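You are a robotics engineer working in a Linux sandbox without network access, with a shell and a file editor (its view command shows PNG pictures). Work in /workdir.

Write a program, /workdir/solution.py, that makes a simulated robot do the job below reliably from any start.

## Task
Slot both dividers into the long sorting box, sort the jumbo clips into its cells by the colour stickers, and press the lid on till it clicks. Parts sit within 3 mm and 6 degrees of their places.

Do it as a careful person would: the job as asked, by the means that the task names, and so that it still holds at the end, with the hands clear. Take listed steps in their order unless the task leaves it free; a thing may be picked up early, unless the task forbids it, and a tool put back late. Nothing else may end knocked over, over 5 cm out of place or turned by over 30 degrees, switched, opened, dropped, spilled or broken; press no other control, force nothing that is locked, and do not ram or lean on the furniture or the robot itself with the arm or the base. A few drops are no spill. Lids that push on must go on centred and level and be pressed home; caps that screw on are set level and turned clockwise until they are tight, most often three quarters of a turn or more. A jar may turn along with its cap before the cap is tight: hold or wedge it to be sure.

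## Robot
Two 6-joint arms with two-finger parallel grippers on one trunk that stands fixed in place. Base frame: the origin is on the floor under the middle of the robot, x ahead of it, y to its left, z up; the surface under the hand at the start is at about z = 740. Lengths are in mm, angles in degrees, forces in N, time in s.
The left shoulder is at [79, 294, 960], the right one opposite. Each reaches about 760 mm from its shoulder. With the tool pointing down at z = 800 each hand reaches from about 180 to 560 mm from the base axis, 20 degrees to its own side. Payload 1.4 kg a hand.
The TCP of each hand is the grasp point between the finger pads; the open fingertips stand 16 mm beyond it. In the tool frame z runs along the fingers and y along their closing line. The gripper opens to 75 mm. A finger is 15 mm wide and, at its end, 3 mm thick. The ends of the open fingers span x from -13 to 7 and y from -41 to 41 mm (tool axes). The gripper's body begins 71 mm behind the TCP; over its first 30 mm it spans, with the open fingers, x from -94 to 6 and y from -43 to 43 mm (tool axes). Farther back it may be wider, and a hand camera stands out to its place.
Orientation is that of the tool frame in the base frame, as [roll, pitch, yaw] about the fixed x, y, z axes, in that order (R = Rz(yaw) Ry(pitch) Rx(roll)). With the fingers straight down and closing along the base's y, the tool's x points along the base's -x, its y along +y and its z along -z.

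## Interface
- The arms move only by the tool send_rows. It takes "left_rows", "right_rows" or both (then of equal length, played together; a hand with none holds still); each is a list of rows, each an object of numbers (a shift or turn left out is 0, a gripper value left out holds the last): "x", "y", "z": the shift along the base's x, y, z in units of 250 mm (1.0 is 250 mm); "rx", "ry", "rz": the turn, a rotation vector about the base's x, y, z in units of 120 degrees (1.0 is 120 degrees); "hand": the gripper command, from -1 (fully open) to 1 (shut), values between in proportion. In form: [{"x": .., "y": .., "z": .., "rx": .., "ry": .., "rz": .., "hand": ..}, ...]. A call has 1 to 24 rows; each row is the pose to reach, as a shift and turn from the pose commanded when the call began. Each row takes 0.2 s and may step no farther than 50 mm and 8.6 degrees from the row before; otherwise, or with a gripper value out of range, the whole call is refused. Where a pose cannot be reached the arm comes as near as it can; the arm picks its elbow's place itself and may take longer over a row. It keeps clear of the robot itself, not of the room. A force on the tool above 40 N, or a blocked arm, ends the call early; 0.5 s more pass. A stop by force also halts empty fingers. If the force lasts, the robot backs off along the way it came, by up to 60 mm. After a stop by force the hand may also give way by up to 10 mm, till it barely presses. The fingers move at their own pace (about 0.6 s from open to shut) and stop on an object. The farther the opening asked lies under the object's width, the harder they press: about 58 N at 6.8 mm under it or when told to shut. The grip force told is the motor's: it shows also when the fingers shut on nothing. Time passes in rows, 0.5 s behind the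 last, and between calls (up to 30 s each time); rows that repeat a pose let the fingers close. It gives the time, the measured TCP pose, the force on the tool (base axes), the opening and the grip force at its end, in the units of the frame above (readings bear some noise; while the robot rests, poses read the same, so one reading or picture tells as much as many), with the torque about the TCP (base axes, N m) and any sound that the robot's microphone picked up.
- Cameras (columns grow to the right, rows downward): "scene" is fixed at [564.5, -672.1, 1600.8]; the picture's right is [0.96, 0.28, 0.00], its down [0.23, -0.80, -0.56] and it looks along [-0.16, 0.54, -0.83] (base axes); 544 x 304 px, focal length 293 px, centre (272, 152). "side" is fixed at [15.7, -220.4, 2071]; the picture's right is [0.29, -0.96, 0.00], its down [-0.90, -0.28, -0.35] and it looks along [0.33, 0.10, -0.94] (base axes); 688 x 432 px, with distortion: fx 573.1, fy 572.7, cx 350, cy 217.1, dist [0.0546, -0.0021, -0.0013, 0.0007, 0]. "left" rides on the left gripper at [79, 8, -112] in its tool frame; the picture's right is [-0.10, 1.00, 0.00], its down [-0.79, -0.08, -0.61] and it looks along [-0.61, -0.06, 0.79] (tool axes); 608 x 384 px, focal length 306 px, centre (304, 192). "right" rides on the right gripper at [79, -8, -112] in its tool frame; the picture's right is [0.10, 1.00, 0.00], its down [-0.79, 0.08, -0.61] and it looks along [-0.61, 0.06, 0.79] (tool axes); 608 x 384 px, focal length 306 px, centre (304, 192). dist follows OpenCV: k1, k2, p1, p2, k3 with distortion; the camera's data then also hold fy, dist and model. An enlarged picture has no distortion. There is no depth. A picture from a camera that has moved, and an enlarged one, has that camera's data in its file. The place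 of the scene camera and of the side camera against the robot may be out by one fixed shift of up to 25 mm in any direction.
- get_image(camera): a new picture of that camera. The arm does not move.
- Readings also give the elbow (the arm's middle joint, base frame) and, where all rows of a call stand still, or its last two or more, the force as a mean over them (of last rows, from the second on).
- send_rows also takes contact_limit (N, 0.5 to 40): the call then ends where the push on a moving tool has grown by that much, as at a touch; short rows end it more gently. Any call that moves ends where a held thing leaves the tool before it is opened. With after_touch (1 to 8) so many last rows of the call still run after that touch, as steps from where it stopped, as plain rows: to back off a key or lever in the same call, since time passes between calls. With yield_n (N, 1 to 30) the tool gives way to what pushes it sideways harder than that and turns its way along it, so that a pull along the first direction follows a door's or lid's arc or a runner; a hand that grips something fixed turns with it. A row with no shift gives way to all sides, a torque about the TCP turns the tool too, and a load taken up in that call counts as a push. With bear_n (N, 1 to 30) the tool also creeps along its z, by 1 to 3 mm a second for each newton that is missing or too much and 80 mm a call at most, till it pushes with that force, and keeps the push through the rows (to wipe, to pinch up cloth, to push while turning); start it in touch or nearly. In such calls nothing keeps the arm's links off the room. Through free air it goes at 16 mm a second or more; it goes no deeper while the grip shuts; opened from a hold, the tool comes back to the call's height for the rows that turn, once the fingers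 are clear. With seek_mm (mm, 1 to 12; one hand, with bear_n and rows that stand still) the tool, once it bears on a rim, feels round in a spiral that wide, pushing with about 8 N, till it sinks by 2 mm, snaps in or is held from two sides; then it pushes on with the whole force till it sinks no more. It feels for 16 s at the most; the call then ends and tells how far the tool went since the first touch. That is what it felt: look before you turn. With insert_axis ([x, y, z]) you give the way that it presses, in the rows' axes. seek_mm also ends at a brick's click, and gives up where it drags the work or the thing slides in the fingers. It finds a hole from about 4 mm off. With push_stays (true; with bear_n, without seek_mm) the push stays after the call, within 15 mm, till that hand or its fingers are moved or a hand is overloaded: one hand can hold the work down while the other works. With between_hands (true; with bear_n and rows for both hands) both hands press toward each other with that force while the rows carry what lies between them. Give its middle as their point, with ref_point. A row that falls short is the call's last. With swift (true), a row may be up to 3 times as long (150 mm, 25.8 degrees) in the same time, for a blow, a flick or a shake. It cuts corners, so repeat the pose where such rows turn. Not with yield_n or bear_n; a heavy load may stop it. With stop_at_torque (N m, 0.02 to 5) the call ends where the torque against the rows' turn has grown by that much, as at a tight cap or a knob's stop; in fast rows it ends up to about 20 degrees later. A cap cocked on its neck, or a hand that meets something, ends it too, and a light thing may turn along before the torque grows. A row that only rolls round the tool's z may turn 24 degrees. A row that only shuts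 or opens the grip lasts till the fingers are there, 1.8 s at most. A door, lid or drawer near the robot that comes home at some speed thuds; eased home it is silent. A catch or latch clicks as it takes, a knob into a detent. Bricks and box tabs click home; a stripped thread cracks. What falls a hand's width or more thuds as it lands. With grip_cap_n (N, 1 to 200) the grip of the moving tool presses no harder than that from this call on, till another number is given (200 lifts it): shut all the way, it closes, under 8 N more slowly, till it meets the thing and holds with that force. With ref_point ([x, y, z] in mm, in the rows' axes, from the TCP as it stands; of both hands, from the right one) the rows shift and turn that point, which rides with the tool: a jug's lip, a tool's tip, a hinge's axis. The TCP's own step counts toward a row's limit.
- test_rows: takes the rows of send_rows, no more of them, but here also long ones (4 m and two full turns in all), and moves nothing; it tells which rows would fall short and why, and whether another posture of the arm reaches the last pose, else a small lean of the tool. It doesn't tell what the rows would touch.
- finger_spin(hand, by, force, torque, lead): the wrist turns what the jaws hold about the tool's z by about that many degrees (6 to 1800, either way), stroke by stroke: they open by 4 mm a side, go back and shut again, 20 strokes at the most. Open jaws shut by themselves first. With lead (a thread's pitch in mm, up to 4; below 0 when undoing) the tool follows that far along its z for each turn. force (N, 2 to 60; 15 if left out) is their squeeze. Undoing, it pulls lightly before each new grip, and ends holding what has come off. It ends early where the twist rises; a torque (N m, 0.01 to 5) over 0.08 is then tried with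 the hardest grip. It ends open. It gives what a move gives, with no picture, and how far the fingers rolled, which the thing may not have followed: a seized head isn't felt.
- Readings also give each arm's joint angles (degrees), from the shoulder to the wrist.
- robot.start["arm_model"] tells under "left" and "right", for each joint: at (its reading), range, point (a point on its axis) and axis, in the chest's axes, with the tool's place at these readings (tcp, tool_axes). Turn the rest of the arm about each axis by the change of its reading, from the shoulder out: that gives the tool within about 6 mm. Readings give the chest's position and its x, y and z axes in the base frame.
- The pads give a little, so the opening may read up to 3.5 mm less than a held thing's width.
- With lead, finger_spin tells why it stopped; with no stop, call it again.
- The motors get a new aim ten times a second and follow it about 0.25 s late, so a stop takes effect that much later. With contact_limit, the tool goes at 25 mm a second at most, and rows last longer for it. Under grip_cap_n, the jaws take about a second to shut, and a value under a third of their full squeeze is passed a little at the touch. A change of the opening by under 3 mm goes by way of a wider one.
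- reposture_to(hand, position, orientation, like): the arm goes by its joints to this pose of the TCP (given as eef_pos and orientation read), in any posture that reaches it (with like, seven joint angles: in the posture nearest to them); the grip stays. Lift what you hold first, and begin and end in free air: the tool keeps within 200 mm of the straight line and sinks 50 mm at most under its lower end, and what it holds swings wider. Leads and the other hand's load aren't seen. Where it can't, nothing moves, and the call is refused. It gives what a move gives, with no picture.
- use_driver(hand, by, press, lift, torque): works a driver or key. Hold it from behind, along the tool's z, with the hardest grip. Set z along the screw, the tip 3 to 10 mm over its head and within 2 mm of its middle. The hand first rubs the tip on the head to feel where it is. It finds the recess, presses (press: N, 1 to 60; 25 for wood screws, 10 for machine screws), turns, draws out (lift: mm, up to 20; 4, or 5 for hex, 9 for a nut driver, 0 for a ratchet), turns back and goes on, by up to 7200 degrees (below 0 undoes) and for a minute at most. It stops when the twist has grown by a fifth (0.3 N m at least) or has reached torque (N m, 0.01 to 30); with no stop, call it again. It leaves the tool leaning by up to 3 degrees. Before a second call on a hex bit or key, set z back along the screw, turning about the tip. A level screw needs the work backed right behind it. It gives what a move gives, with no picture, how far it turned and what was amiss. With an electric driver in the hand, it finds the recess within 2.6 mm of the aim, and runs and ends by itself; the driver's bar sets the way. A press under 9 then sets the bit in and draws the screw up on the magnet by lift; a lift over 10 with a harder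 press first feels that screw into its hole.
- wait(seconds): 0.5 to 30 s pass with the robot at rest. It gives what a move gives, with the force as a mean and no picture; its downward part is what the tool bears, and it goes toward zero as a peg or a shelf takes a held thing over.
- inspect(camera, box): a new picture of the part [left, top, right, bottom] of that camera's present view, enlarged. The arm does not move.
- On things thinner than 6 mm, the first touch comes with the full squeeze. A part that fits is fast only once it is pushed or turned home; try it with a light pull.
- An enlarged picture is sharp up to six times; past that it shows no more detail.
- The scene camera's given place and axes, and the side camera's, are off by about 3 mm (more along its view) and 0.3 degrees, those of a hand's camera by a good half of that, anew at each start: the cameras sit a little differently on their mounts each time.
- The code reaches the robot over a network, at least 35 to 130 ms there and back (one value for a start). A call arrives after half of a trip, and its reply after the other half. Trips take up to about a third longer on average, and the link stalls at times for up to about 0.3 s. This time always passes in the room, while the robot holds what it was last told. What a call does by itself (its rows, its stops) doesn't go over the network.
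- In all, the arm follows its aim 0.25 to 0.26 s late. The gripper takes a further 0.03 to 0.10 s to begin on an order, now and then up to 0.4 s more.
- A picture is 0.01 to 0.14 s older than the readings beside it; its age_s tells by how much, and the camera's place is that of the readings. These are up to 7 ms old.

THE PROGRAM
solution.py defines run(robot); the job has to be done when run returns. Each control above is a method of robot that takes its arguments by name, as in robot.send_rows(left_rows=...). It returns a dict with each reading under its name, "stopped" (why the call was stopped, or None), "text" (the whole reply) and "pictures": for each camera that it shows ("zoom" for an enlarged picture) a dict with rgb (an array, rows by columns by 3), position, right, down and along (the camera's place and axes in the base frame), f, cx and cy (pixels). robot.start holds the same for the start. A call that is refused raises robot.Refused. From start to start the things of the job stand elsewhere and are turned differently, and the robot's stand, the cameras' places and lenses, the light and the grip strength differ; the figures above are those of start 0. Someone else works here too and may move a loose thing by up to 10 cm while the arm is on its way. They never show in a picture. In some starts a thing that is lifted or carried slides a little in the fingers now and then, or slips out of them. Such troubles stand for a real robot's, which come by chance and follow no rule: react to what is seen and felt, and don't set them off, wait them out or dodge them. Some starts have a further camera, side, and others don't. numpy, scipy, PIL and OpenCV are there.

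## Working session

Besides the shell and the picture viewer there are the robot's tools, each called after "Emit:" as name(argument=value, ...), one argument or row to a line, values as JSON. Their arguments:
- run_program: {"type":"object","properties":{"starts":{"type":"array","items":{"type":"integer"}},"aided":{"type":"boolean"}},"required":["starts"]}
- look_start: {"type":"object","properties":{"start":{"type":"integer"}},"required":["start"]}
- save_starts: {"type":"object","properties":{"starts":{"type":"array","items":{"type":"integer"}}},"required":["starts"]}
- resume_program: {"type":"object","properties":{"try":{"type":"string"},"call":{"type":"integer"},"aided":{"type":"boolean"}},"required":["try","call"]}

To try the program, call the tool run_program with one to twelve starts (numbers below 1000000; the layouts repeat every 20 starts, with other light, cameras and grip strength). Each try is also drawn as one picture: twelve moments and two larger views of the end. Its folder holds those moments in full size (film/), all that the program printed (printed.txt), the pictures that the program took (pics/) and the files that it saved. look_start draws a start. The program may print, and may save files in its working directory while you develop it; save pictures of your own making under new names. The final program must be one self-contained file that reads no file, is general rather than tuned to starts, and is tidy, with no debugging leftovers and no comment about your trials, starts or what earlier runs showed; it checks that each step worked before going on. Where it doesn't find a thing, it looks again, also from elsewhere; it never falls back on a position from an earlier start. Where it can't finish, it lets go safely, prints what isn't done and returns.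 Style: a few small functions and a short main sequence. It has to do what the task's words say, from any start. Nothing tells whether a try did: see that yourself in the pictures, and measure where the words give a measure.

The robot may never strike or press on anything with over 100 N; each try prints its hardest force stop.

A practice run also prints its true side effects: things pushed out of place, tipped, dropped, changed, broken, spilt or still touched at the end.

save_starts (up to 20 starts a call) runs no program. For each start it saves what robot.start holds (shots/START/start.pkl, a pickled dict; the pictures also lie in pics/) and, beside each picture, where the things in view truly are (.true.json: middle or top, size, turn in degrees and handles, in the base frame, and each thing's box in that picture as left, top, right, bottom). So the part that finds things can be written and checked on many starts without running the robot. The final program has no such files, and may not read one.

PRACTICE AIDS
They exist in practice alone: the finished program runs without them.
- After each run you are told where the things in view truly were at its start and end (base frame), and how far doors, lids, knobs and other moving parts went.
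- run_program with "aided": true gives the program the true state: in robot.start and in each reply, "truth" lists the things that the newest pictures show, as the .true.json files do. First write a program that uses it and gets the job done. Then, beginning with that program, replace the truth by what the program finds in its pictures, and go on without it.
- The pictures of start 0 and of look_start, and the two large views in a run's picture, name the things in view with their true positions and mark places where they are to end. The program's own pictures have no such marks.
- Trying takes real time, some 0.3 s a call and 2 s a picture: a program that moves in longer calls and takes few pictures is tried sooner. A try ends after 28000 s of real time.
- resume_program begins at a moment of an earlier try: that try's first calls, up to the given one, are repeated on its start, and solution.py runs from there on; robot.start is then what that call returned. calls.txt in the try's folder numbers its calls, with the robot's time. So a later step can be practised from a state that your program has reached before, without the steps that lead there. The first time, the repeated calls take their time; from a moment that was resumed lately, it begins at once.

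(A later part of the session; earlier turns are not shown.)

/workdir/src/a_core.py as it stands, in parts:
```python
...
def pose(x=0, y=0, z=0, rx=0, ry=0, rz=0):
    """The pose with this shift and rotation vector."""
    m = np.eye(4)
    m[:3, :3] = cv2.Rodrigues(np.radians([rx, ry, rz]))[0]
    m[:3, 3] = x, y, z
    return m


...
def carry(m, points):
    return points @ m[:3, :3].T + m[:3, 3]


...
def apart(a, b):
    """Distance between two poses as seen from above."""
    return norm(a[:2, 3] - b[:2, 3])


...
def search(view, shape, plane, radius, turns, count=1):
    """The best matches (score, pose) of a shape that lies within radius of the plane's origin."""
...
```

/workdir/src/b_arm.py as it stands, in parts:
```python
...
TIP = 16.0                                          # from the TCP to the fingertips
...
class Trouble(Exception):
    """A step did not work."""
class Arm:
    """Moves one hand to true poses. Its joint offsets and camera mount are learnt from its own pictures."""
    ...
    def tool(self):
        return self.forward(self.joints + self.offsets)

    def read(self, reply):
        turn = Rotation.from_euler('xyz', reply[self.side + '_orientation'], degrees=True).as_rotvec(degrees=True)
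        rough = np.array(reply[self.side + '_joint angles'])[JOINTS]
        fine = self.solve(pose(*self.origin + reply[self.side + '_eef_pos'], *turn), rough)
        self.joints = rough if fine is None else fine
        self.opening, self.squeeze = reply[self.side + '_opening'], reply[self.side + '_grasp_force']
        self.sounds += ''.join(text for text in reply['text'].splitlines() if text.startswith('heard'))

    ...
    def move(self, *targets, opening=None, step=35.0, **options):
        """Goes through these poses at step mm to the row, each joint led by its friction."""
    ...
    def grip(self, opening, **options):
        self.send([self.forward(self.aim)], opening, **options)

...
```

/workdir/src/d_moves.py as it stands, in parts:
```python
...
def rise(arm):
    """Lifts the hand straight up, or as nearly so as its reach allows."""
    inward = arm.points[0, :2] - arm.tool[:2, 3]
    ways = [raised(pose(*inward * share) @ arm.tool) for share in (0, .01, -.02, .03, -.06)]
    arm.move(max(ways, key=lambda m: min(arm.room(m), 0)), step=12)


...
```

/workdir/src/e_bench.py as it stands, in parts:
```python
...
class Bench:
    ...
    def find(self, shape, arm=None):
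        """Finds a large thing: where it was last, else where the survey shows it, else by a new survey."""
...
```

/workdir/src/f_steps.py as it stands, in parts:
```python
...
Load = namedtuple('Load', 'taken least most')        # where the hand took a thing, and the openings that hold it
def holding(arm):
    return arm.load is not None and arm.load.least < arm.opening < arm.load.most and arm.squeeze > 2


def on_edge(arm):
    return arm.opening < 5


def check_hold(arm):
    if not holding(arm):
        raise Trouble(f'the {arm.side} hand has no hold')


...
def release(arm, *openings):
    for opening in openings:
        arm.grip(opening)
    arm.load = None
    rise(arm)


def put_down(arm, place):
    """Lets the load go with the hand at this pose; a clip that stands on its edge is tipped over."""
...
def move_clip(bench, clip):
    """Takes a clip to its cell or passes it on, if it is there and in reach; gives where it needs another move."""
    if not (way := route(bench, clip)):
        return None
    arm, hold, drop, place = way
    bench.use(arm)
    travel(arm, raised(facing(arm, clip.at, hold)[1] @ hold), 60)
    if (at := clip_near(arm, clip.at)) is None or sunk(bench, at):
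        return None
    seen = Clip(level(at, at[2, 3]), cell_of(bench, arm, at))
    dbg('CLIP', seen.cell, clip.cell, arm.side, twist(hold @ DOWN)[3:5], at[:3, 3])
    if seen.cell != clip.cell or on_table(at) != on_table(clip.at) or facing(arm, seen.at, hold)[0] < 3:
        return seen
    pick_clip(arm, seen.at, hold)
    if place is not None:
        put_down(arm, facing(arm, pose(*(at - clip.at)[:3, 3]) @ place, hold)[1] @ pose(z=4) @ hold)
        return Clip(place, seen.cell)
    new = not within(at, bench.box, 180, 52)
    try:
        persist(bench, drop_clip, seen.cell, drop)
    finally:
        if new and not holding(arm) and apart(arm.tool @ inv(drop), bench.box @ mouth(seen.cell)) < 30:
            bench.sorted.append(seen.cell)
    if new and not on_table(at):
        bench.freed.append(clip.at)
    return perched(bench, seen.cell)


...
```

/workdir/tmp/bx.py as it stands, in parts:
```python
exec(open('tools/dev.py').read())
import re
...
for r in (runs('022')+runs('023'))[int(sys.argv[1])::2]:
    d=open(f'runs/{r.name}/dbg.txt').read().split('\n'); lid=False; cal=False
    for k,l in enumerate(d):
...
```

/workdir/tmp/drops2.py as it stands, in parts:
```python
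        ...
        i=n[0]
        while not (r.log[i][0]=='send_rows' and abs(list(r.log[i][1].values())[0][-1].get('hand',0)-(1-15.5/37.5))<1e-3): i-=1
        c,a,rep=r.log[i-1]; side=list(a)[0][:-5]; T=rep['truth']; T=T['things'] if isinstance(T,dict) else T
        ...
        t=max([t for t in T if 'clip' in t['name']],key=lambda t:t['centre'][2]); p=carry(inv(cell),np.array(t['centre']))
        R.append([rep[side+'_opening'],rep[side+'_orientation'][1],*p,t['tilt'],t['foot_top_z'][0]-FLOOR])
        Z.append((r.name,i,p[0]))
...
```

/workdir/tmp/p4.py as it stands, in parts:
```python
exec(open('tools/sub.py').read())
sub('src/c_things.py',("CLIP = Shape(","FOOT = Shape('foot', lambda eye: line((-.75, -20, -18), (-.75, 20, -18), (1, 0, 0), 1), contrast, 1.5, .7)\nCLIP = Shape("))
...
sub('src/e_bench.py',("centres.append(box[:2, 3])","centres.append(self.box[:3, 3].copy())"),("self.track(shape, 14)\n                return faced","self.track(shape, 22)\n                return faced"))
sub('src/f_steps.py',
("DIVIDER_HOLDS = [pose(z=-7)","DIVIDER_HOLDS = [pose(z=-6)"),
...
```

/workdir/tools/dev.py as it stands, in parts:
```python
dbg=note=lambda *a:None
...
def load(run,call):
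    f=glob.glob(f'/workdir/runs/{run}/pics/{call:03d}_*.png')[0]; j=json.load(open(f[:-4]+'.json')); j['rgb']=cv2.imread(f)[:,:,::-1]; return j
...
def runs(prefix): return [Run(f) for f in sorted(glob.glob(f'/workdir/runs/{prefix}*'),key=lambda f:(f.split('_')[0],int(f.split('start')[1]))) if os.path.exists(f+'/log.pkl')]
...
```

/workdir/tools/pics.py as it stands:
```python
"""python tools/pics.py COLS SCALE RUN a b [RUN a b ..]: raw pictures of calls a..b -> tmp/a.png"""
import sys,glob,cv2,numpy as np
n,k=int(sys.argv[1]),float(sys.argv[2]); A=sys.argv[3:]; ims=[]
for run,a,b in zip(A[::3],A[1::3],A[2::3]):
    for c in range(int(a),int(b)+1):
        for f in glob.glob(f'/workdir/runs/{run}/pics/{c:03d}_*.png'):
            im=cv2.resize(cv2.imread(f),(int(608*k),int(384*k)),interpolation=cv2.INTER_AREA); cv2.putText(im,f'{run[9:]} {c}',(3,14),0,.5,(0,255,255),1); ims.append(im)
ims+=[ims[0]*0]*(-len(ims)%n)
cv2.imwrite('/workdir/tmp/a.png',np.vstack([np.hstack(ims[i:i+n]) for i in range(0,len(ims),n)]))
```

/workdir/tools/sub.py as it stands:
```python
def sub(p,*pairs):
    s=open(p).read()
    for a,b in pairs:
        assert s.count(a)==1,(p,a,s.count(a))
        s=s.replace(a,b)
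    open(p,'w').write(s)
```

```bash
cd /workdir && python - <<'E'
exec(open('tools/dev.py').read())
import re
for r in runs('019')+runs('020')+runs('021')+runs('022')+runs('023')+runs('026'):
    for l in open(f'runs/{r.name}/dbg.txt'):
        if re.search(r'took (0\.[0-5]|-|[2-8]\.)',l):
            c=int(l[1:l.find(']')]); side='right' if 'right_rows' in r.log[c][1] else 'left'
            print(r.name[9:],c,[(x[2][side+'_opening'],x[2][side+'_grasp_force']) for x in r.log[c-1:c+7] if x[0]=='send_rows'])
E
cat > solution.py <<'E'
def run(robot):
    def show(r):
        T=r.get('truth'); T=T['things'] if isinstance(T,dict) else T
        print([(r[s+'_opening'],r[s+'_grasp_force']) for s in ('left','right')],r['stopped'],[(t['centre'],t.get('tilt')) for t in T or [] if 'clip' in t['name'] and t['centre'][2]>752])
    show(robot.start)
    s='left' if robot.start['left_opening']<10 else 'right'
    for k in range(2): show(robot.send_rows(**{s+'_rows':[{}]}))
    show(robot.send_rows(**{s+'_rows':[{'z':.04*i} for i in (1,2,3,4)]}))
    robot.get_image(camera=s)
    show(robot.send_rows(**{s+'_rows':[{}]}))
E
```

```text
142 478 [(19.4, 0.1), (0.3, 16.5), (6.1, 0.2), (6.1, 0.0), (6.1, 0.0), (6.1, 0.1), (6.1, 0.1)]
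143 233 [(19.0, 0.0), (0.5, 51.7), (0.5, 51.3), (0.5, 51.2), (0.5, 51.5)]
155 389 [(19.1, 0.3), (0.5, 35.6), (0.5, 35.0), (0.5, 35.9), (0.5, 35.1)]
155 415 [(18.2, 0.6), (0.1, 40.2), (5.9, 0.1), (5.9, 0.0), (5.9, 0.0), (5.9, 0.0), (5.9, 0.2), (5.9, 0.1)]
155 462 [(18.8, 0.1), (0.0, 14.6), (6.2, 0.0), (6.2, 0.1), (6.2, 0.0), (6.2, 0.0), (6.2, 0.1), (6.2, 0.0)]
156 350 [(19.5, 0.4), (8.8, 28.8), (8.8, 28.3), (8.8, 29.0), (8.7, 28.6)]
169 268 [(18.3, 0.0), (0.4, 51.7), (0.4, 51.9), (0.4, 52.1), (0.4, 51.7)]
179 282 [(18.4, 0.1), (0.4, 58.2), (0.4, 58.0), (0.4, 57.9), (0.4, 57.8)]
196 165 [(19.3, 0.2), (0.5, 34.1), (0.5, 34.0), (0.5, 33.9), (0.5, 33.7)]
197 204 [(23.5, 0.4), (0.4, 60.0), (0.4, 60.0), (0.4, 59.4), (0.4, 60.2)]
197 416 [(18.7, 0.0), (0.5, 55.7), (0.5, 55.8), (0.5, 55.4), (0.5, 55.8)]
206 488 [(19.5, 0.2), (0.5, 36.4), (0.5, 36.2), (0.5, 36.4), (0.5, 36.8)]
219 255 [(18.9, 0.0), (0.5, 58.3), (0.5, 58.3), (0.5, 58.2), (0.5, 58.1)]
224 154 [(18.6, 0.2), (0.4, 52.7), (0.4, 52.8), (0.4, 52.7), (0.4, 53.0)]
228 297 [(18.6, 0.2), (0.5, 58.7), (0.5, 58.7), (0.5, 59.2), (0.5, 58.8)]
249 261 [(18.4, 0.1), (0.5, 51.8), (0.5, 51.8), (0.5, 52.3), (0.5, 52.2)]
256 366 [(18.4, 0.1), (0.5, 42.1), (0.5, 42.1), (0.5, 42.5), (0.5, 42.6)]
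```

Emit:
resume_program(
  try="025_start249",
  call=265,
  aided=true,
)

```text
start 249: the program ran to its end; ended at 354 s after 5 calls; force stops 0; side effects: jumbo yellow is still touched; picture: runs/027_start249/film.png
truly, at the start (base frame, mm): long sorting box middle [403.0, -57.0, 750.0], turned 85.0 degrees; box divider middle [299.0, -201.0, 755.0], turned -85.0 degrees; box divider middle [304.0, -251.0, 755.0], turned -85.0 degrees; jumbo clip middle [260.0, 250.0, 751.0], turned -98.0 degrees; jumbo clip middle [255.0, 165.0, 751.0], turned 72.0 degrees; jumbo clip middle [306.0, 245.0, 751.0], turned -90.0 degrees; jumbo clip middle [300.0, 160.0, 751.0], turned 103.0 degrees; jumbo clip middle [348.0, 239.0, 751.0], turned -83.0 degrees; jumbo clip middle [342.0, 156.0, 751.0], turned 73.0 degrees; jumbo clip middle [393.0, 235.0, 751.0], turned 87.0 degrees; jumbo clip middle [390.0, 154.0, 751.0], turned -103.0 degrees; jumbo clip middle [441.0, 232.0, 751.0], turned -103.0 degrees; jumbo clip middle [433.0, 148.0, 751.0], turned -103.0 degrees; long box lid middle [405.0, -313.0, 744.0], turned -74.0 degrees; slotted block middle [301.0, -225.0, 747.0], turned -85.0 degrees; ribbed sorting mat middle [347.0, 198.0, 745.0], turned -95.0 degrees
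truly, at the end (base frame, mm): long sorting box middle [396.0, -56.0, 750.0], turned 87.0 degrees; box divider middle [398.0, -26.0, 751.0], turned -93.0 degrees; box divider middle [395.0, -85.0, 751.0], turned 87.0 degrees; jumbo clip middle [260.0, 250.0, 751.0], turned -98.0 degrees; jumbo clip middle [408.0, -118.0, 743.0], turned 77.0 degrees; jumbo clip middle [306.0, 245.0, 751.0], turned -90.0 degrees; jumbo clip middle [412.0, -57.0, 743.0], turned 86.0 degrees; jumbo clip middle [348.0, 239.0, 751.0], turned -83.0 degrees; jumbo clip middle [413.0, 0.0, 743.0], turned 90.0 degrees; jumbo clip middle [393.0, 235.0, 751.0], turned 87.0 degrees; jumbo clip middle [385.0, -55.0, 743.0], turned -93.0 degrees; jumbo clip middle [441.0, 232.0, 751.0], turned -103.0 degrees; jumbo clip middle [424.0, 152.0, 776.0], turned -103.0 degrees; long box lid middle [405.0, -313.0, 744.0], turned -74.0 degrees; ribbed sorting mat middle [347.0, 198.0, 745.0], turned -95.0 degrees; sorting chart middle [611.0, -58.0, 873.0], turned -91.0 degrees
[(0.9, 52.0), (49.4, 0.1)] None [([440.0, 147.0, 756.0], 88)]
[(0.9, 52.3), (49.4, 0.0)] None [([440.0, 147.0, 756.0], 88)]
[(0.9, 52.3), (49.4, 0.0)] None [([440.0, 147.0, 756.0], 88)]
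[(0.9, 52.2), (49.4, 0.0)] None [([424.0, 152.0, 776.0], 92)]
[(0.9, 52.2), (49.4, 0.0)] None [([424.0, 152.0, 776.0], 92)]
```

```bash
cd /workdir && cat > solution.py <<'E'
def run(robot):
    r=robot.start
    T=r.get('truth'); T=T['things'] if isinstance(T,dict) else T
    print([(r[s+'_opening'],r[s+'_grasp_force'],r[s+'_eef_pos']) for s in ('left','right')],r['stopped'],r['t'],[(t['centre'],t.get('tilt')) for t in T or [] if 'clip' in t['name'] and t['centre'][2]>752])
    print(r['text'][:300])
E
```

```text
(no output)
```

Emit:
resume_program(
  try="025_start249",
  call=266,
  aided=true,
)

```text
start 249: the program ran to its end; ended at 351 s after 0 calls; force stops 0; side effects: jumbo mat is still touched; jumbo yellow is still touched; picture: runs/028_start249/film.png
truly, at the start (base frame, mm): long sorting box middle [403.0, -57.0, 750.0], turned 85.0 degrees; box divider middle [299.0, -201.0, 755.0], turned -85.0 degrees; box divider middle [304.0, -251.0, 755.0], turned -85.0 degrees; jumbo clip middle [260.0, 250.0, 751.0], turned -98.0 degrees; jumbo clip middle [255.0, 165.0, 751.0], turned 72.0 degrees; jumbo clip middle [306.0, 245.0, 751.0], turned -90.0 degrees; jumbo clip middle [300.0, 160.0, 751.0], turned 103.0 degrees; jumbo clip middle [348.0, 239.0, 751.0], turned -83.0 degrees; jumbo clip middle [342.0, 156.0, 751.0], turned 73.0 degrees; jumbo clip middle [393.0, 235.0, 751.0], turned 87.0 degrees; jumbo clip middle [390.0, 154.0, 751.0], turned -103.0 degrees; jumbo clip middle [441.0, 232.0, 751.0], turned -103.0 degrees; jumbo clip middle [433.0, 148.0, 751.0], turned -103.0 degrees; long box lid middle [405.0, -313.0, 744.0], turned -74.0 degrees; slotted block middle [301.0, -225.0, 747.0], turned -85.0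 degrees; ribbed sorting mat middle [347.0, 198.0, 745.0], turned -95.0 degrees
truly, at the end (base frame, mm): long sorting box middle [396.0, -56.0, 750.0], turned 87.0 degrees; box divider middle [398.0, -26.0, 751.0], turned -93.0 degrees; box divider middle [395.0, -85.0, 751.0], turned 87.0 degrees; jumbo clip middle [260.0, 250.0, 751.0], turned -98.0 degrees; jumbo clip middle [408.0, -118.0, 743.0], turned 77.0 degrees; jumbo clip middle [306.0, 245.0, 751.0], turned -90.0 degrees; jumbo clip middle [412.0, -57.0, 743.0], turned 86.0 degrees; jumbo clip middle [348.0, 239.0, 751.0], turned -83.0 degrees; jumbo clip middle [413.0, 0.0, 743.0], turned 90.0 degrees; jumbo clip middle [393.0, 235.0, 751.0], turned 87.0 degrees; jumbo clip middle [385.0, -55.0, 743.0], turned -93.0 degrees; jumbo clip middle [441.0, 232.0, 751.0], turned -103.0 degrees; jumbo clip middle [435.0, 148.0, 755.0], turned -104.0 degrees; long box lid middle [405.0, -313.0, 744.0], turned -74.0 degrees; ribbed sorting mat middle [347.0, 198.0, 745.0], turned -95.0 degrees; sorting chart middle [611.0, -58.0, 873.0], turned -91.0 degrees
[(7.4, 0.0, [433.9, 137.9, 767.6]), (49.4, 0.1, [250.2, -471.6, 953.3])] None 350.5 [([435.0, 148.0, 755.0], 65)]
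t: 350.5
left_eef_pos: [433.9, 137.9, 767.6]
left_orientation: [176.2, 23.4, 75.5]
left_wrist_force: [-1.8, 0.8, 4.1]
left_mean force: [-1.75, 1.06, 3.75]
left_ft_torque: [0.03, 0.03, -0.01]
left_opening: 7.4
left_grasp_force: 0.0
left_joint angles: [20.0, 38.9, 0.0, 102.7, 32.0, 67.1, -82.4]
left_e
```

Emit:
resume_program(
  try="025_start251",
  call=413,
  aided=true,
)

```text
start 251: the program ran to its end; ended at 570 s after 0 calls; force stops 0; side effects: jumbo mat is still touched; jumbo green is still touched; picture: runs/029_start251/film.png
truly, at the start (base frame, mm): long sorting box middle [449.0, -132.0, 750.0], turned 109.0 degrees; box divider middle [360.0, -302.0, 755.0], turned -84.0 degrees; box divider middle [365.0, -351.0, 755.0], turned -84.0 degrees; jumbo clip middle [373.0, 154.0, 751.0], turned -94.0 degrees; jumbo clip middle [376.0, 69.0, 751.0], turned 77.0 degrees; jumbo clip middle [420.0, 153.0, 751.0], turned -85.0 degrees; jumbo clip middle [421.0, 68.0, 751.0], turned 107.0 degrees; jumbo clip middle [462.0, 150.0, 751.0], turned -78.0 degrees; jumbo clip middle [463.0, 68.0, 751.0], turned 77.0 degrees; jumbo clip middle [508.0, 150.0, 751.0], turned 92.0 degrees; jumbo clip middle [511.0, 69.0, 751.0], turned -99.0 degrees; jumbo clip middle [555.0, 151.0, 751.0], turned -98.0 degrees; jumbo clip middle [554.0, 67.0, 751.0], turned -98.0 degrees; long box lid middle [457.0, -361.0, 744.0], turned 83.0 degrees; slotted block middle [362.0, -326.0, 747.0], turned -84.0 degrees; ribbed sorting mat middle [464.0, 110.0, 745.0], turned -90.0 degrees
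truly, at the end (base frame, mm): long sorting box middle [441.0, -134.0, 750.0], turned 110.0 degrees; box divider middle [431.0, -106.0, 751.0], turned -70.0 degrees; box divider middle [452.0, -162.0, 751.0], turned -70.0 degrees; jumbo clip middle [434.0, -73.0, 744.0], turned -72.0 degrees; jumbo clip middle [475.0, -186.0, 743.0], turned -70.0 degrees; jumbo clip middle [430.0, -135.0, 744.0], turned -69.0 degrees; jumbo clip middle [455.0, -127.0, 743.0], turned -79.0 degrees; jumbo clip middle [409.0, -81.0, 743.0], turned -70.0 degrees; jumbo clip middle [432.0, -73.0, 743.0], turned 110.0 degrees; jumbo clip middle [451.0, -126.0, 744.0], turned 109.0 degrees; jumbo clip middle [430.0, -137.0, 743.0], turned -68.0 degrees; jumbo clip middle [372.0, 77.0, 755.0], turned 77.0 degrees; jumbo clip middle [410.0, -83.0, 744.0], turned -70.0 degrees; long box lid middle [457.0, -361.0, 744.0], turned 83.0 degrees; ribbed sorting mat middle [465.0, 110.0, 745.0], turned -90.0 degrees; slotted block middle [362.0, -325.0, 747.0], turned -84.0 degrees
[(16.4, 0.2, [258.4, 457.5, 952.8]), (0.7, 60.0, [370.9, 95.3, 775.0])] None 569.5 [([372.0, 77.0, 755.0], 90)]
t: 569.5
left_eef_pos: [258.4, 457.5, 952.8]
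left_orientation: [-179.4, -2.1, -149.0]
left_wrist_force: [1.5, 0.9, 0.5]
left_mean force: [1.28, 0.44, 0.22]
left_ft_torque: [0.0, -0.04, -0.06]
left_opening: 16.4
left_grasp_force: 0.2
left_joint angles: [-37.5, 7.7, 0.0, 102.9, 71.4, 89.7, -6.6]
left_
```

```bash
cd /workdir && sed -n '/^def holding/,/^def persist/p' tmp/final_025.py | head -50; sed -n '/^def pick_clip/,/^def perched/p' tmp/final_025.py; cat > solution.py <<'E'
def run(robot):
    print(sorted(robot.start))
    r=robot.send_rows(left_rows=[{'x':0.,'hand':1.0}],grip_cap_n=15)
    print(r['stopped'],r['left_opening'],r['left_grasp_force'],r['left_joint angles'],r['left_eef_pos'],r['left_orientation'],r['t'])
E
```

```text
def holding(arm):
    return arm.load is not None and arm.load.least < arm.opening < arm.load.most and arm.squeeze > 2


def on_edge(arm):
    return arm.opening < 5


def check_hold(arm):
    if not holding(arm):
        raise Trouble(f'the {arm.side} hand has no hold')


def lower(arm, drop, step=3):
    """Lowers the hand; gives how far short it has stopped."""
    goal = arm.tool[2, 3] - drop
    arm.slide((0, 0, -drop), step=step)
    return arm.tool[2, 3] - goal


def grasp(arm, least, most, force):
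    """Grips the thing between the fingers, whose width is in this range."""
    arm.load = Load(arm.tool, least, most)
    with suppress(Trouble):                         # a clip that rolls onto its edge ends the call
        arm.grip(least - 1.7, grip_cap_n=force)
    for _ in range(6):
        if arm.squeeze < 5 and arm.opening > least:
            arm.grip(None)
    check_hold(arm)


def release(arm, *openings):
    for opening in openings:
        arm.grip(opening)
    arm.load = None
    rise(arm)


def put_down(arm, place):
    """Lets the load go with the hand at this pose; a clip that stands on its edge is tipped over."""
    swing(arm, raised(place))
    travel(arm, pose(z=15) @ place)
    lower(arm, 3 + line_up(arm, lambda: place, 10, [(0, 0, TIP)], 1.8))
    if on_edge(arm):
        arm.grip(30)
        arm.move(pose(z=6) @ place, pose(*20 * place[:2, 1], 6) @ place, step=4)
    release(arm, arm.opening + 7)


def let_go(arm):
def pick_clip(arm, at, hold):
    """Picks a clip up; one that rolls onto its edge between the fingers is held by its faces."""
    def wanted():
        nonlocal at
        at = see(arm, CLIP, level(at, at[2, 3]), 7, FLAT, .68)
        return at @ hold

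    at = facing(arm, at, hold)[1]
    travel(arm, pose(z=22) @ at @ hold, 30.5)
    lower(arm, line_up(arm, wanted, 12, [(0, 0, TIP)], 1.5, 18.5))
    grasp(arm, .3, 12.5, 15)
    rise(arm)


def drop_clip(bench, cell, hold):
    """Lets the held clip go in the mouth of its cell, and narrows the fingers so that they leave it freely.

    A clip that is held on its edge is let go aslant, so that it falls flat."""
    check_hold(arm := bench.arm)
    if on_edge(arm):
        _, hold = plan([arm], [bench.box @ mouth(cell)], [pose(y=a / 8, rx=a) @ hold for a in (16, -16, 0)])
    seat = bench.over_box(mouth(cell), hold) @ pose(1.3)
    lower(arm, line_up(arm, lambda: bench.track(BOX) @ seat @ hold, 6, [(0, 0, TIP)], 1.5))
    check_hold(arm)
    release(arm, *([9] if on_edge(arm) else [15.5, 12]))


def perched(bench, cell):
```

Emit:
resume_program(
  try="025_start249",
  call=264,
)

```text
start 249: the program ran to its end; ended at 349 s after 1 calls; force stops 0; side effects: jumbo mat is still touched; jumbo yellow is still touched; picture: runs/030_start249/film.png
truly, at the start (base frame, mm): long sorting box middle [403.0, -57.0, 750.0], turned 85.0 degrees; box divider middle [299.0, -201.0, 755.0], turned -85.0 degrees; box divider middle [304.0, -251.0, 755.0], turned -85.0 degrees; jumbo clip middle [260.0, 250.0, 751.0], turned -98.0 degrees; jumbo clip middle [255.0, 165.0, 751.0], turned 72.0 degrees; jumbo clip middle [306.0, 245.0, 751.0], turned -90.0 degrees; jumbo clip middle [300.0, 160.0, 751.0], turned 103.0 degrees; jumbo clip middle [348.0, 239.0, 751.0], turned -83.0 degrees; jumbo clip middle [342.0, 156.0, 751.0], turned 73.0 degrees; jumbo clip middle [393.0, 235.0, 751.0], turned 87.0 degrees; jumbo clip middle [390.0, 154.0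, 751.0], turned -103.0 degrees; jumbo clip middle [441.0, 232.0, 751.0], turned -103.0 degrees; jumbo clip middle [433.0, 148.0, 751.0], turned -103.0 degrees; long box lid middle [405.0, -313.0, 744.0], turned -74.0 degrees; slotted block middle [301.0, -225.0, 747.0], turned -85.0 degrees; ribbed sorting mat middle [347.0, 198.0, 745.0], turned -95.0 degrees
truly, at the end (base frame, mm): long sorting box middle [396.0, -56.0, 750.0], turned 87.0 degrees; box divider middle [398.0, -26.0, 751.0], turned -93.0 degrees; box divider middle [395.0, -85.0, 751.0], turned 87.0 degrees; jumbo clip middle [260.0, 250.0, 751.0], turned -98.0 degrees; jumbo clip middle [408.0, -118.0, 743.0], turned 77.0 degrees; jumbo clip middle [306.0, 245.0, 751.0], turned -90.0 degrees; jumbo clip middle [412.0, -57.0, 743.0], turned 86.0 degrees; jumbo clip middle [348.0, 239.0, 751.0], turned -83.0 degrees; jumbo clip middle [413.0, 0.0, 743.0], turned 90.0 degrees; jumbo clip middle [393.0, 235.0, 751.0], turned 87.0 degrees; jumbo clip middle [385.0, -55.0, 743.0], turned -93.0 degrees; jumbo clip middle [441.0, 232.0, 751.0], turned -103.0 degrees; jumbo clip middle [440.0, 147.0, 756.0], turned -103.0 degrees; long box lid middle [405.0, -313.0, 744.0], turned -74.0 degrees; ribbed sorting mat middle [347.0, 198.0, 745.0], turned -95.0 degrees; sorting chart middle [611.0, -58.0, 873.0], turned -91.0 degrees
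['arm_model', 'chest axes', 'chest position', "left joints allow a turn about the tool's z of", 'left_eef_pos', 'left_elbow', 'left_ft_torque', 'left_grasp_force', 'left_joint angles', 'left_opening', 'left_orientation', 'left_wrist_force', 'pictures', 'right_eef_pos', 'right_elbow', 'right_ft_torque', 'right_grasp_force', 'right_joint angles', 'right_opening', 'right_orientation', 'right_wrist_force', 'stopped', 't', 'text']
None 0.7 52.3 [20.0, 38.8, 0.0, 102.7, 31.0, 67.2, -82.6] [438.0, 136.7, 768.2] [175.1, 23.4, 74.9] 349.1
```

```bash
cd /workdir && cat > solution.py <<'E'
def run(robot):
    def g(o,**k):
        r=robot.send_rows(left_rows=[{'x':0.,'hand':1-o/37.5}],**k)
        print(o,k,r['stopped'],r['left_opening'],r['left_grasp_force'],end=' | ')
    g(0,grip_cap_n=15); g(0,grip_cap_n=15); g(0,grip_cap_n=10); g(0,grip_cap_n=6); g(0,grip_cap_n=15)
    for k in range(5): g(4); g(0,grip_cap_n=15)
    r=robot.send_rows(left_rows=[{'z':.04*i} for i in (1,2,3,4)]); print(r['left_opening'])
    robot.inspect(camera='left',box=[204,100,404,226])
E
rm -f tmp/a.png; python tools/pics.py 3 .7 025_start256 376 378 025_start256 30 52
```

```text
(no output)
```

Emit:
resume_program(
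  try="025_start249",
  call=264,
)

```text
start 249: the program ran to its end; ended at 368 s after 17 calls; force stops 0; side effects: jumbo yellow is still touched; picture: runs/031_start249/film.png
truly, at the start (base frame, mm): long sorting box middle [403.0, -57.0, 750.0], turned 85.0 degrees; box divider middle [299.0, -201.0, 755.0], turned -85.0 degrees; box divider middle [304.0, -251.0, 755.0], turned -85.0 degrees; jumbo clip middle [260.0, 250.0, 751.0], turned -98.0 degrees; jumbo clip middle [255.0, 165.0, 751.0], turned 72.0 degrees; jumbo clip middle [306.0, 245.0, 751.0], turned -90.0 degrees; jumbo clip middle [300.0, 160.0, 751.0], turned 103.0 degrees; jumbo clip middle [348.0, 239.0, 751.0], turned -83.0 degrees; jumbo clip middle [342.0, 156.0, 751.0], turned 73.0 degrees; jumbo clip middle [393.0, 235.0, 751.0], turned 87.0 degrees; jumbo clip middle [390.0, 154.0, 751.0], turned -103.0 degrees; jumbo clip middle [441.0, 232.0, 751.0], turned -103.0 degrees; jumbo clip middle [433.0, 148.0, 751.0], turned -103.0 degrees; long box lid middle [405.0, -313.0, 744.0], turned -74.0 degrees; slotted block middle [301.0, -225.0, 747.0], turned -85.0 degrees; ribbed sorting mat middle [347.0, 198.0, 745.0], turned -95.0 degrees
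truly, at the end (base frame, mm): long sorting box middle [396.0, -56.0, 750.0], turned 87.0 degrees; box divider middle [398.0, -26.0, 751.0], turned -93.0 degrees; box divider middle [395.0, -85.0, 751.0], turned 87.0 degrees; jumbo clip middle [260.0, 249.0, 751.0], turned -98.0 degrees; jumbo clip middle [408.0, -118.0, 743.0], turned 77.0 degrees; jumbo clip middle [412.0, -57.0, 743.0], turned 86.0 degrees; jumbo clip middle [348.0, 239.0, 751.0], turned -83.0 degrees; jumbo clip middle [413.0, 0.0, 743.0], turned 90.0 degrees; jumbo clip middle [393.0, 234.0, 751.0], turned 87.0 degrees; jumbo clip middle [385.0, -55.0, 743.0], turned -93.0 degrees; jumbo clip middle [441.0, 232.0, 751.0], turned -103.0 degrees; jumbo clip middle [425.0, 151.0, 776.0], turned -103.0 degrees; long box lid middle [405.0, -313.0, 744.0], turned -74.0 degrees; ribbed sorting mat middle [347.0, 198.0, 745.0], turned -95.0 degrees; sorting chart middle [611.0, -58.0, 873.0], turned -91.0 degrees; slotted block middle [301.0, -225.0, 747.0], turned -85.0 degrees
0 {'grip_cap_n': 15} None 0.7 52.3 | 0 {'grip_cap_n': 15} None 0.7 51.7 | 0 {'grip_cap_n': 10} None 0.7 51.7 | 0 {'grip_cap_n': 6} None 0.7 51.7 | 0 {'grip_cap_n': 15} None 0.7 52.5 | 4 {} None 3.3 0.0 | 0 {'grip_cap_n': 15} None 0.5 52.1 | 4 {} None 3.3 0.0 | 0 {'grip_cap_n': 15} None 0.4 52.3 | 4 {} None 3.3 0.1 | 0 {'grip_cap_n': 15} None 0.7 51.9 | 4 {} None 3.1 0.1 | 0 {'grip_cap_n': 15} None 0.8 52.4 | 4 {} None 2.8 0.1 | 0 {'grip_cap_n': 15} None 0.6 52.0 | 0.6
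```

View /workdir/tmp/a.png

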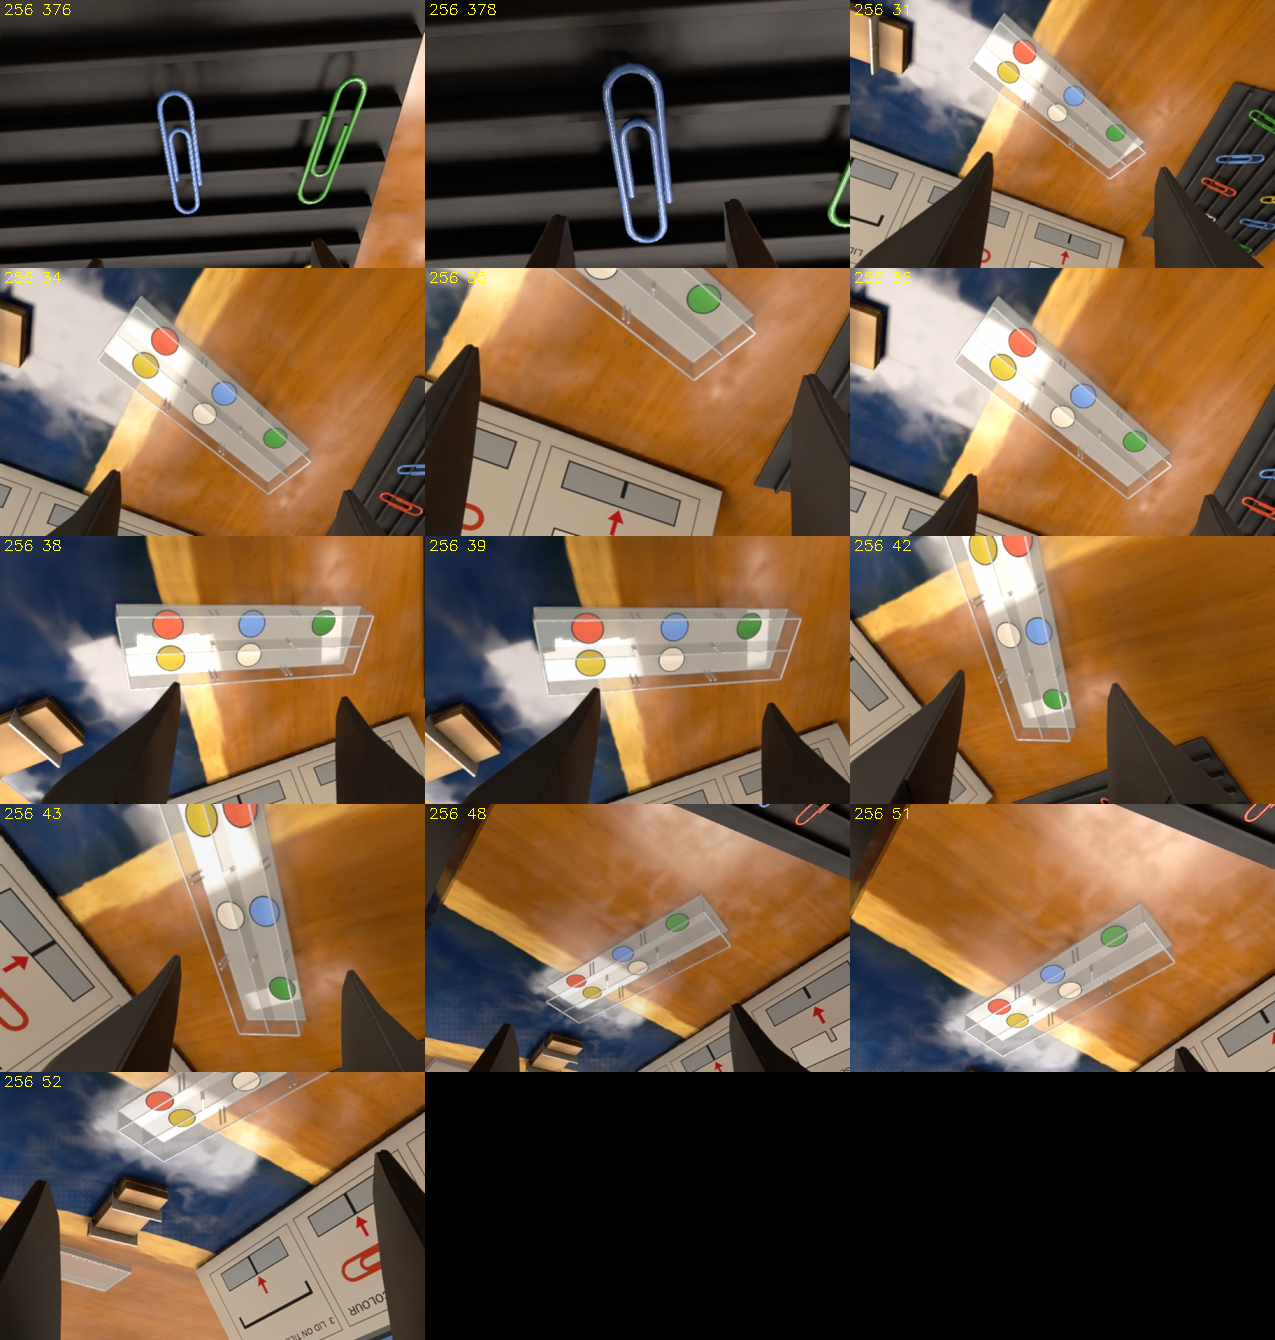

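```bash
cd /workdir && rm -f tmp/a.png; python tools/pics.py 3 .7 025_start256 381 399; sed -n '340,356p' runs/025_start256/calls.txt | tr '\n' ';'
```

```text
340 425.9 s inspect;341 427.6 s send_rows;342 429.0 s send_rows;343 430.6 s send_rows;344 431.6 s send_rows;345 433.8 s send_rows;346 435.2 s send_rows;347 437.2 s send_rows;348 438.8 s send_rows;349 440.2 s send_rows;350 442.6 s send_rows;351 444.0 s send_rows;352 445.6 s send_rows;353 446.6 s send_rows;354 450.9 s send_rows;355 455.6 s send_rows;356 456.5 s send_rows;
```

View /workdir/tmp/a.png

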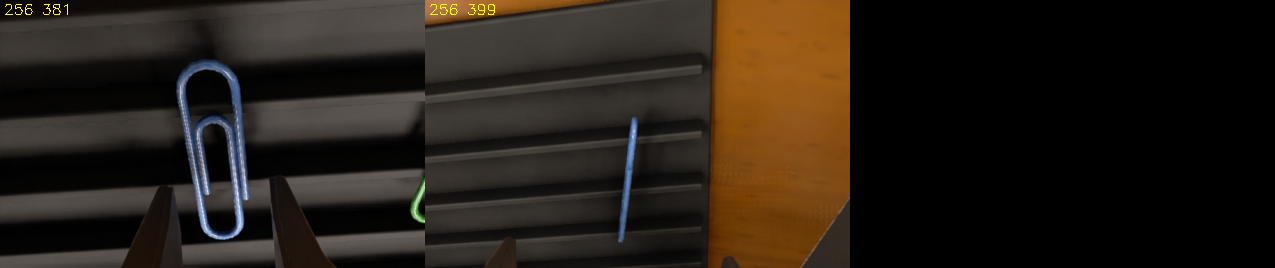

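```bash
cd /workdir; rm -f tmp/a.png; python tools/pics.py 4 .5 025_start256 400 462
```

```text
(no output)
```

View /workdir/tmp/a.png

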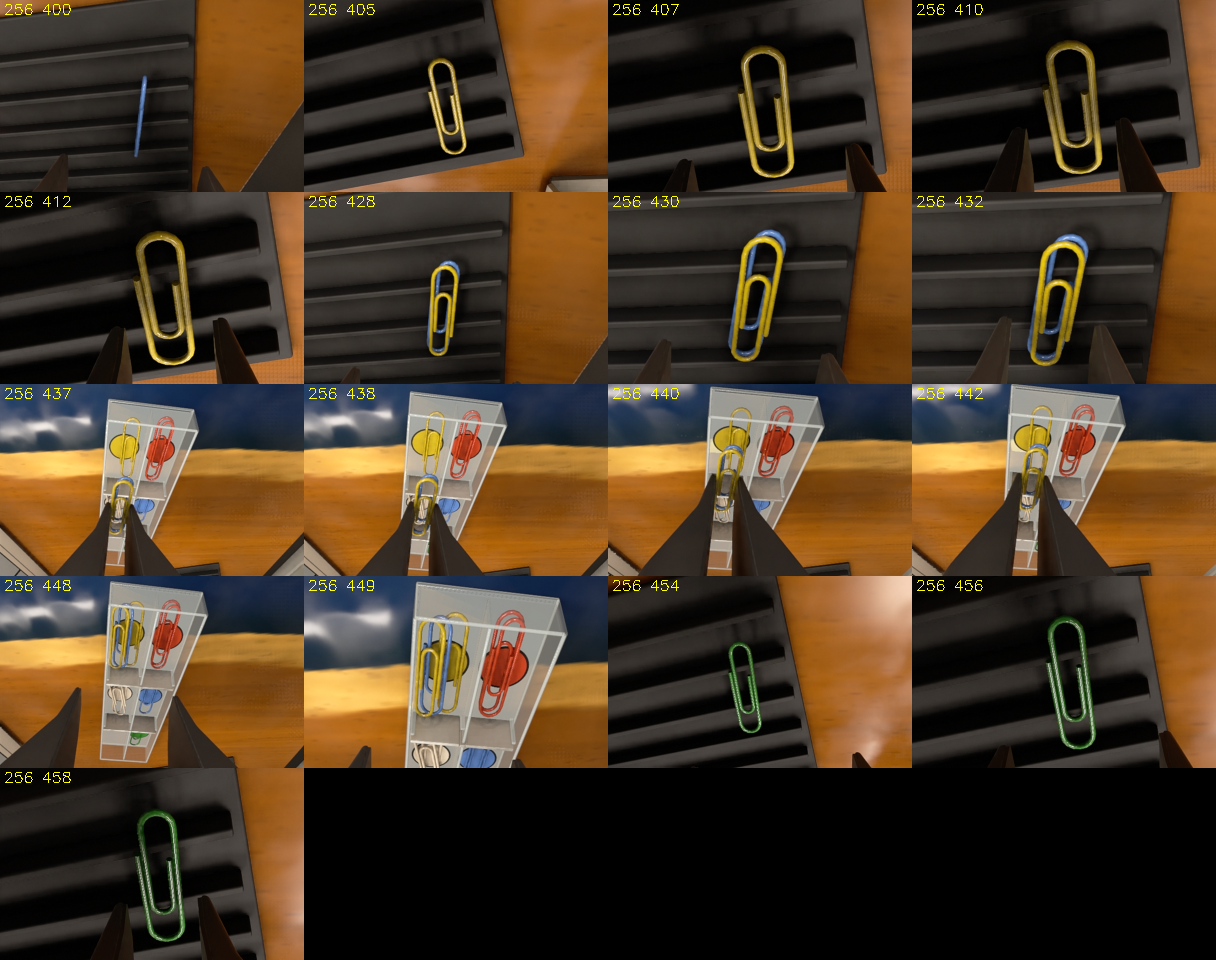

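```bash
cd /workdir && python - <<'E'
exec(open('tools/sub.py').read())
sub('src/f_steps.py',('''    """Grips the thing between the fingers, whose width is in this range."""
    arm.load = Load(arm.tool, least, most)
    with suppress(Trouble):                         # a clip that rolls onto its edge ends the call
        arm.grip(least - 1.7, grip_cap_n=force)
    for _ in range(6):
        if arm.squeeze < 5 and arm.opening > least:
            arm.grip(None)
    dbg('took', arm.opening, arm.squeeze)
    check_hold(arm)
''','''    """Grips the thing between the fingers, whose width is in this range; grips anew if the opening is not."""
    arm.load = Load(arm.tool, least, most)
    for _ in range(3):
        with suppress(Trouble):                     # a clip that rolls onto its edge ends the call
            arm.grip(least - 1.7, grip_cap_n=force)
        for _ in range(6):
            if arm.squeeze < 5 and arm.opening > least:
                arm.grip(None)
        dbg('took', arm.opening, arm.squeeze)
        if holding(arm):
            return
        arm.grip(arm.opening + 4)
    raise Trouble(f'the {arm.side} hand got no hold')
'''),('''    """Lets the load go with the hand at this pose; a clip that stands on its edge is tipped over."""
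''','''    """Lets the load go with the hand at this pose, or aslant for a clip on its edge, so that it falls flat."""
    if on_edge(arm):
        place = max((place @ pose(z=TIP, rx=roll) @ pose(z=-TIP) for roll in (25, -25)), key=arm.room)
'''),('''    if on_edge(arm):
        arm.grip(30)
        arm.move(pose(z=6) @ place, pose(*20 * place[:2, 1], 6) @ place, step=4)
    release(arm, arm.opening + 7)
''','''    release(arm, max(arm.opening + 7, 24))
'''),('''    if place is not None:
        put_down(''','''    if place is not None:
        bench.freed = [other for other in bench.freed if apart(other, place) > 30]
        put_down('''))
E
cat src/*.py > solution.py; cat >> solution.py <<'E'
def dbg(*a): pass
def run(robot):
    def show(tag):
        r=robot.get_image(camera=s); T=r.get('truth'); T=T['things'] if isinstance(T,dict) else T
        print(tag,arm.opening,[(t['centre'],t.get('tilt'),t['yaw']) for t in T or [] if 'clip' in t['name'] and norm(np.array(t['centre'][:2])-arm.tool[:2,3])<35])
    s='left' if robot.start['left_opening']<5 else 'right'
    robot.start['pictures'].update(robot.get_image(camera=s)['pictures'])
    arm=Arm(robot,s); arm.load=Load(arm.tool,.3,12.5); rise(arm); show('up'); put_down(arm,arm.load.taken); show('down')
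E
```

```text
(no output)
```

Emit:
resume_program(
  try="025_start256",
  call=342,
  aided=true,
)

```text
start 256: the program ran to its end; ended at 446 s after 13 calls; force stops 0; side effects: none; picture: runs/032_start256/film.png
truly, at the start (base frame, mm): long sorting box middle [468.0, -142.0, 750.0], turned -104.0 degrees; box divider middle [491.0, -308.0, 755.0], turned -83.0 degrees; box divider middle [497.0, -358.0, 755.0], turned -83.0 degrees; jumbo clip middle [359.0, 120.0, 751.0], turned -79.0 degrees; jumbo clip middle [383.0, 39.0, 751.0], turned 92.0 degrees; jumbo clip middle [404.0, 131.0, 751.0], turned -70.0 degrees; jumbo clip middle [427.0, 49.0, 751.0], turned 122.0 degrees; jumbo clip middle [446.0, 139.0, 751.0], turned -63.0 degrees; jumbo clip middle [468.0, 60.0, 751.0], turned 92.0 degrees; jumbo clip middle [490.0, 151.0, 751.0], turned 107.0 degrees; jumbo clip middle [514.0, 74.0, 751.0], turned -84.0 degrees; jumbo clip middle [535.0, 164.0, 751.0], turned -83.0 degrees; jumbo clip middle [556.0, 82.0, 751.0], turned -83.0 degrees; long box lid middle [468.0, -456.0, 744.0], turned -2.0 degrees; ribbed sorting mat middle [458.0, 101.0, 745.0], turned -75.0 degrees; slotted block middle [494.0, -333.0, 747.0], turned -83.0 degrees
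truly, at the end (base frame, mm): long sorting box middle [475.0, -143.0, 750.0], turned -104.0 degrees; box divider middle [468.0, -173.0, 751.0], turned -104.0 degrees; box divider middle [483.0, -114.0, 751.0], turned -103.0 degrees; jumbo clip middle [450.0, -199.0, 743.0], turned -103.0 degrees; jumbo clip middle [479.0, -82.0, 743.0], turned 75.0 degrees; jumbo clip middle [488.0, -144.0, 743.0], turned -104.0 degrees; jumbo clip middle [463.0, -141.0, 743.0], turned 75.0 degrees; jumbo clip middle [470.0, -201.0, 743.0], turned -102.0 degrees; jumbo clip middle [450.0, -198.0, 744.0], turned 77.0 degrees; jumbo clip middle [491.0, 155.0, 751.0], turned 117.0 degrees; jumbo clip middle [489.0, -144.0, 744.0], turned -91.0 degrees; jumbo clip middle [536.0, 164.0, 751.0], turned -83.0 degrees; jumbo clip middle [557.0, 83.0, 751.0], turned -83.0 degrees; long box lid middle [468.0, -456.0, 744.0], turned -2.0 degrees; ribbed sorting mat middle [459.0, 101.0, 745.0], turned -75.0 degrees; slotted block middle [494.0, -332.0, 747.0], turned -83.0 degrees
up 0.4 [([486.0, 151.0, 782.0], 89, 107.0)]
down 23.5 [([491.0, 155.0, 751.0], 0, 117.0)]
```

Emit:
resume_program(
  try="025_start251",
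  call=413,
  aided=true,
)

```text
start 251: the program ran to its end; ended at 587 s after 13 calls; force stops 0; side effects: none; picture: runs/033_start251/film.png
truly, at the start (base frame, mm): long sorting box middle [449.0, -132.0, 750.0], turned 109.0 degrees; box divider middle [360.0, -302.0, 755.0], turned -84.0 degrees; box divider middle [365.0, -351.0, 755.0], turned -84.0 degrees; jumbo clip middle [373.0, 154.0, 751.0], turned -94.0 degrees; jumbo clip middle [376.0, 69.0, 751.0], turned 77.0 degrees; jumbo clip middle [420.0, 153.0, 751.0], turned -85.0 degrees; jumbo clip middle [421.0, 68.0, 751.0], turned 107.0 degrees; jumbo clip middle [462.0, 150.0, 751.0], turned -78.0 degrees; jumbo clip middle [463.0, 68.0, 751.0], turned 77.0 degrees; jumbo clip middle [508.0, 150.0, 751.0], turned 92.0 degrees; jumbo clip middle [511.0, 69.0, 751.0], turned -99.0 degrees; jumbo clip middle [555.0, 151.0, 751.0], turned -98.0 degrees; jumbo clip middle [554.0, 67.0, 751.0], turned -98.0 degrees; long box lid middle [457.0, -361.0, 744.0], turned 83.0 degrees; slotted block middle [362.0, -326.0, 747.0], turned -84.0 degrees; ribbed sorting mat middle [464.0, 110.0, 745.0], turned -90.0 degrees
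truly, at the end (base frame, mm): long sorting box middle [441.0, -134.0, 750.0], turned 110.0 degrees; box divider middle [431.0, -106.0, 751.0], turned -70.0 degrees; box divider middle [452.0, -162.0, 751.0], turned -70.0 degrees; jumbo clip middle [434.0, -73.0, 744.0], turned -72.0 degrees; jumbo clip middle [475.0, -186.0, 743.0], turned -70.0 degrees; jumbo clip middle [430.0, -135.0, 744.0], turned -69.0 degrees; jumbo clip middle [432.0, -73.0, 743.0], turned 110.0 degrees; jumbo clip middle [451.0, -126.0, 744.0], turned 109.0 degrees; jumbo clip middle [377.0, 78.0, 756.0], turned 69.0 degrees; jumbo clip middle [410.0, -83.0, 744.0], turned -70.0 degrees; long box lid middle [457.0, -361.0, 744.0], turned 83.0 degrees; ribbed sorting mat middle [465.0, 110.0, 745.0], turned -90.0 degrees; slotted block middle [362.0, -325.0, 747.0], turned -84.0 degrees
up 0.7 [([368.0, 73.0, 767.0], 89, 77.0)]
down 24.7 [([377.0, 78.0, 756.0], 102, 69.0)]
```

```bash
cd /workdir; python - <<'E'
exec(open('tools/sub.py').read())
sub('src/f_steps.py',('''    """Lets the load go with the hand at this pose, or aslant for a clip on its edge, so that it falls flat."""
    if on_edge(arm):
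        place = max((place @ pose(z=TIP, rx=roll) @ pose(z=-TIP) for roll in (25, -25)), key=arm.room)
''','''    """Lets the load go with the hand at this pose; a clip that stands on its edge is tipped over."""
'''),('''    release(arm, max(arm.opening + 7, 24))
''','''    if on_edge(arm):
        arm.grip(20)
        show('open')
        arm.move(pose(z=4) @ arm.tool, pose(*22 * arm.tool[:2, 1], 4) @ arm.tool, step=4)
        show('swept')
    release(arm, arm.opening + 7)
'''))
E
cat > tmp/pd.py <<'E'
def dbg(*a): pass
def run(robot):
    global show
    def show(tag):
        r=robot.inspect(camera=s,box=[224,110,384,211]); T=r.get('truth'); T=T['things'] if isinstance(T,dict) else T
        print(tag,arm.opening,carry(arm.tool,np.array([0,0,TIP])).round(1),[(t['centre'],t.get('tilt'),t['yaw']) for t in T or [] if 'clip' in t['name'] and norm(np.array(t['centre'][:2])-arm.tool[:2,3])<45])
    s='left' if robot.start['left_opening']<5 else 'right'
    robot.start['pictures'].update(robot.get_image(camera=s)['pictures'])
    arm=Arm(robot,s); arm.load=Load(arm.tool,.3,12.5); show('took'); rise(arm); show('up'); put_down(arm,arm.load.taken); show('down')
E
cat src/*.py tmp/pd.py > solution.py
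```

```text
(no output)
```

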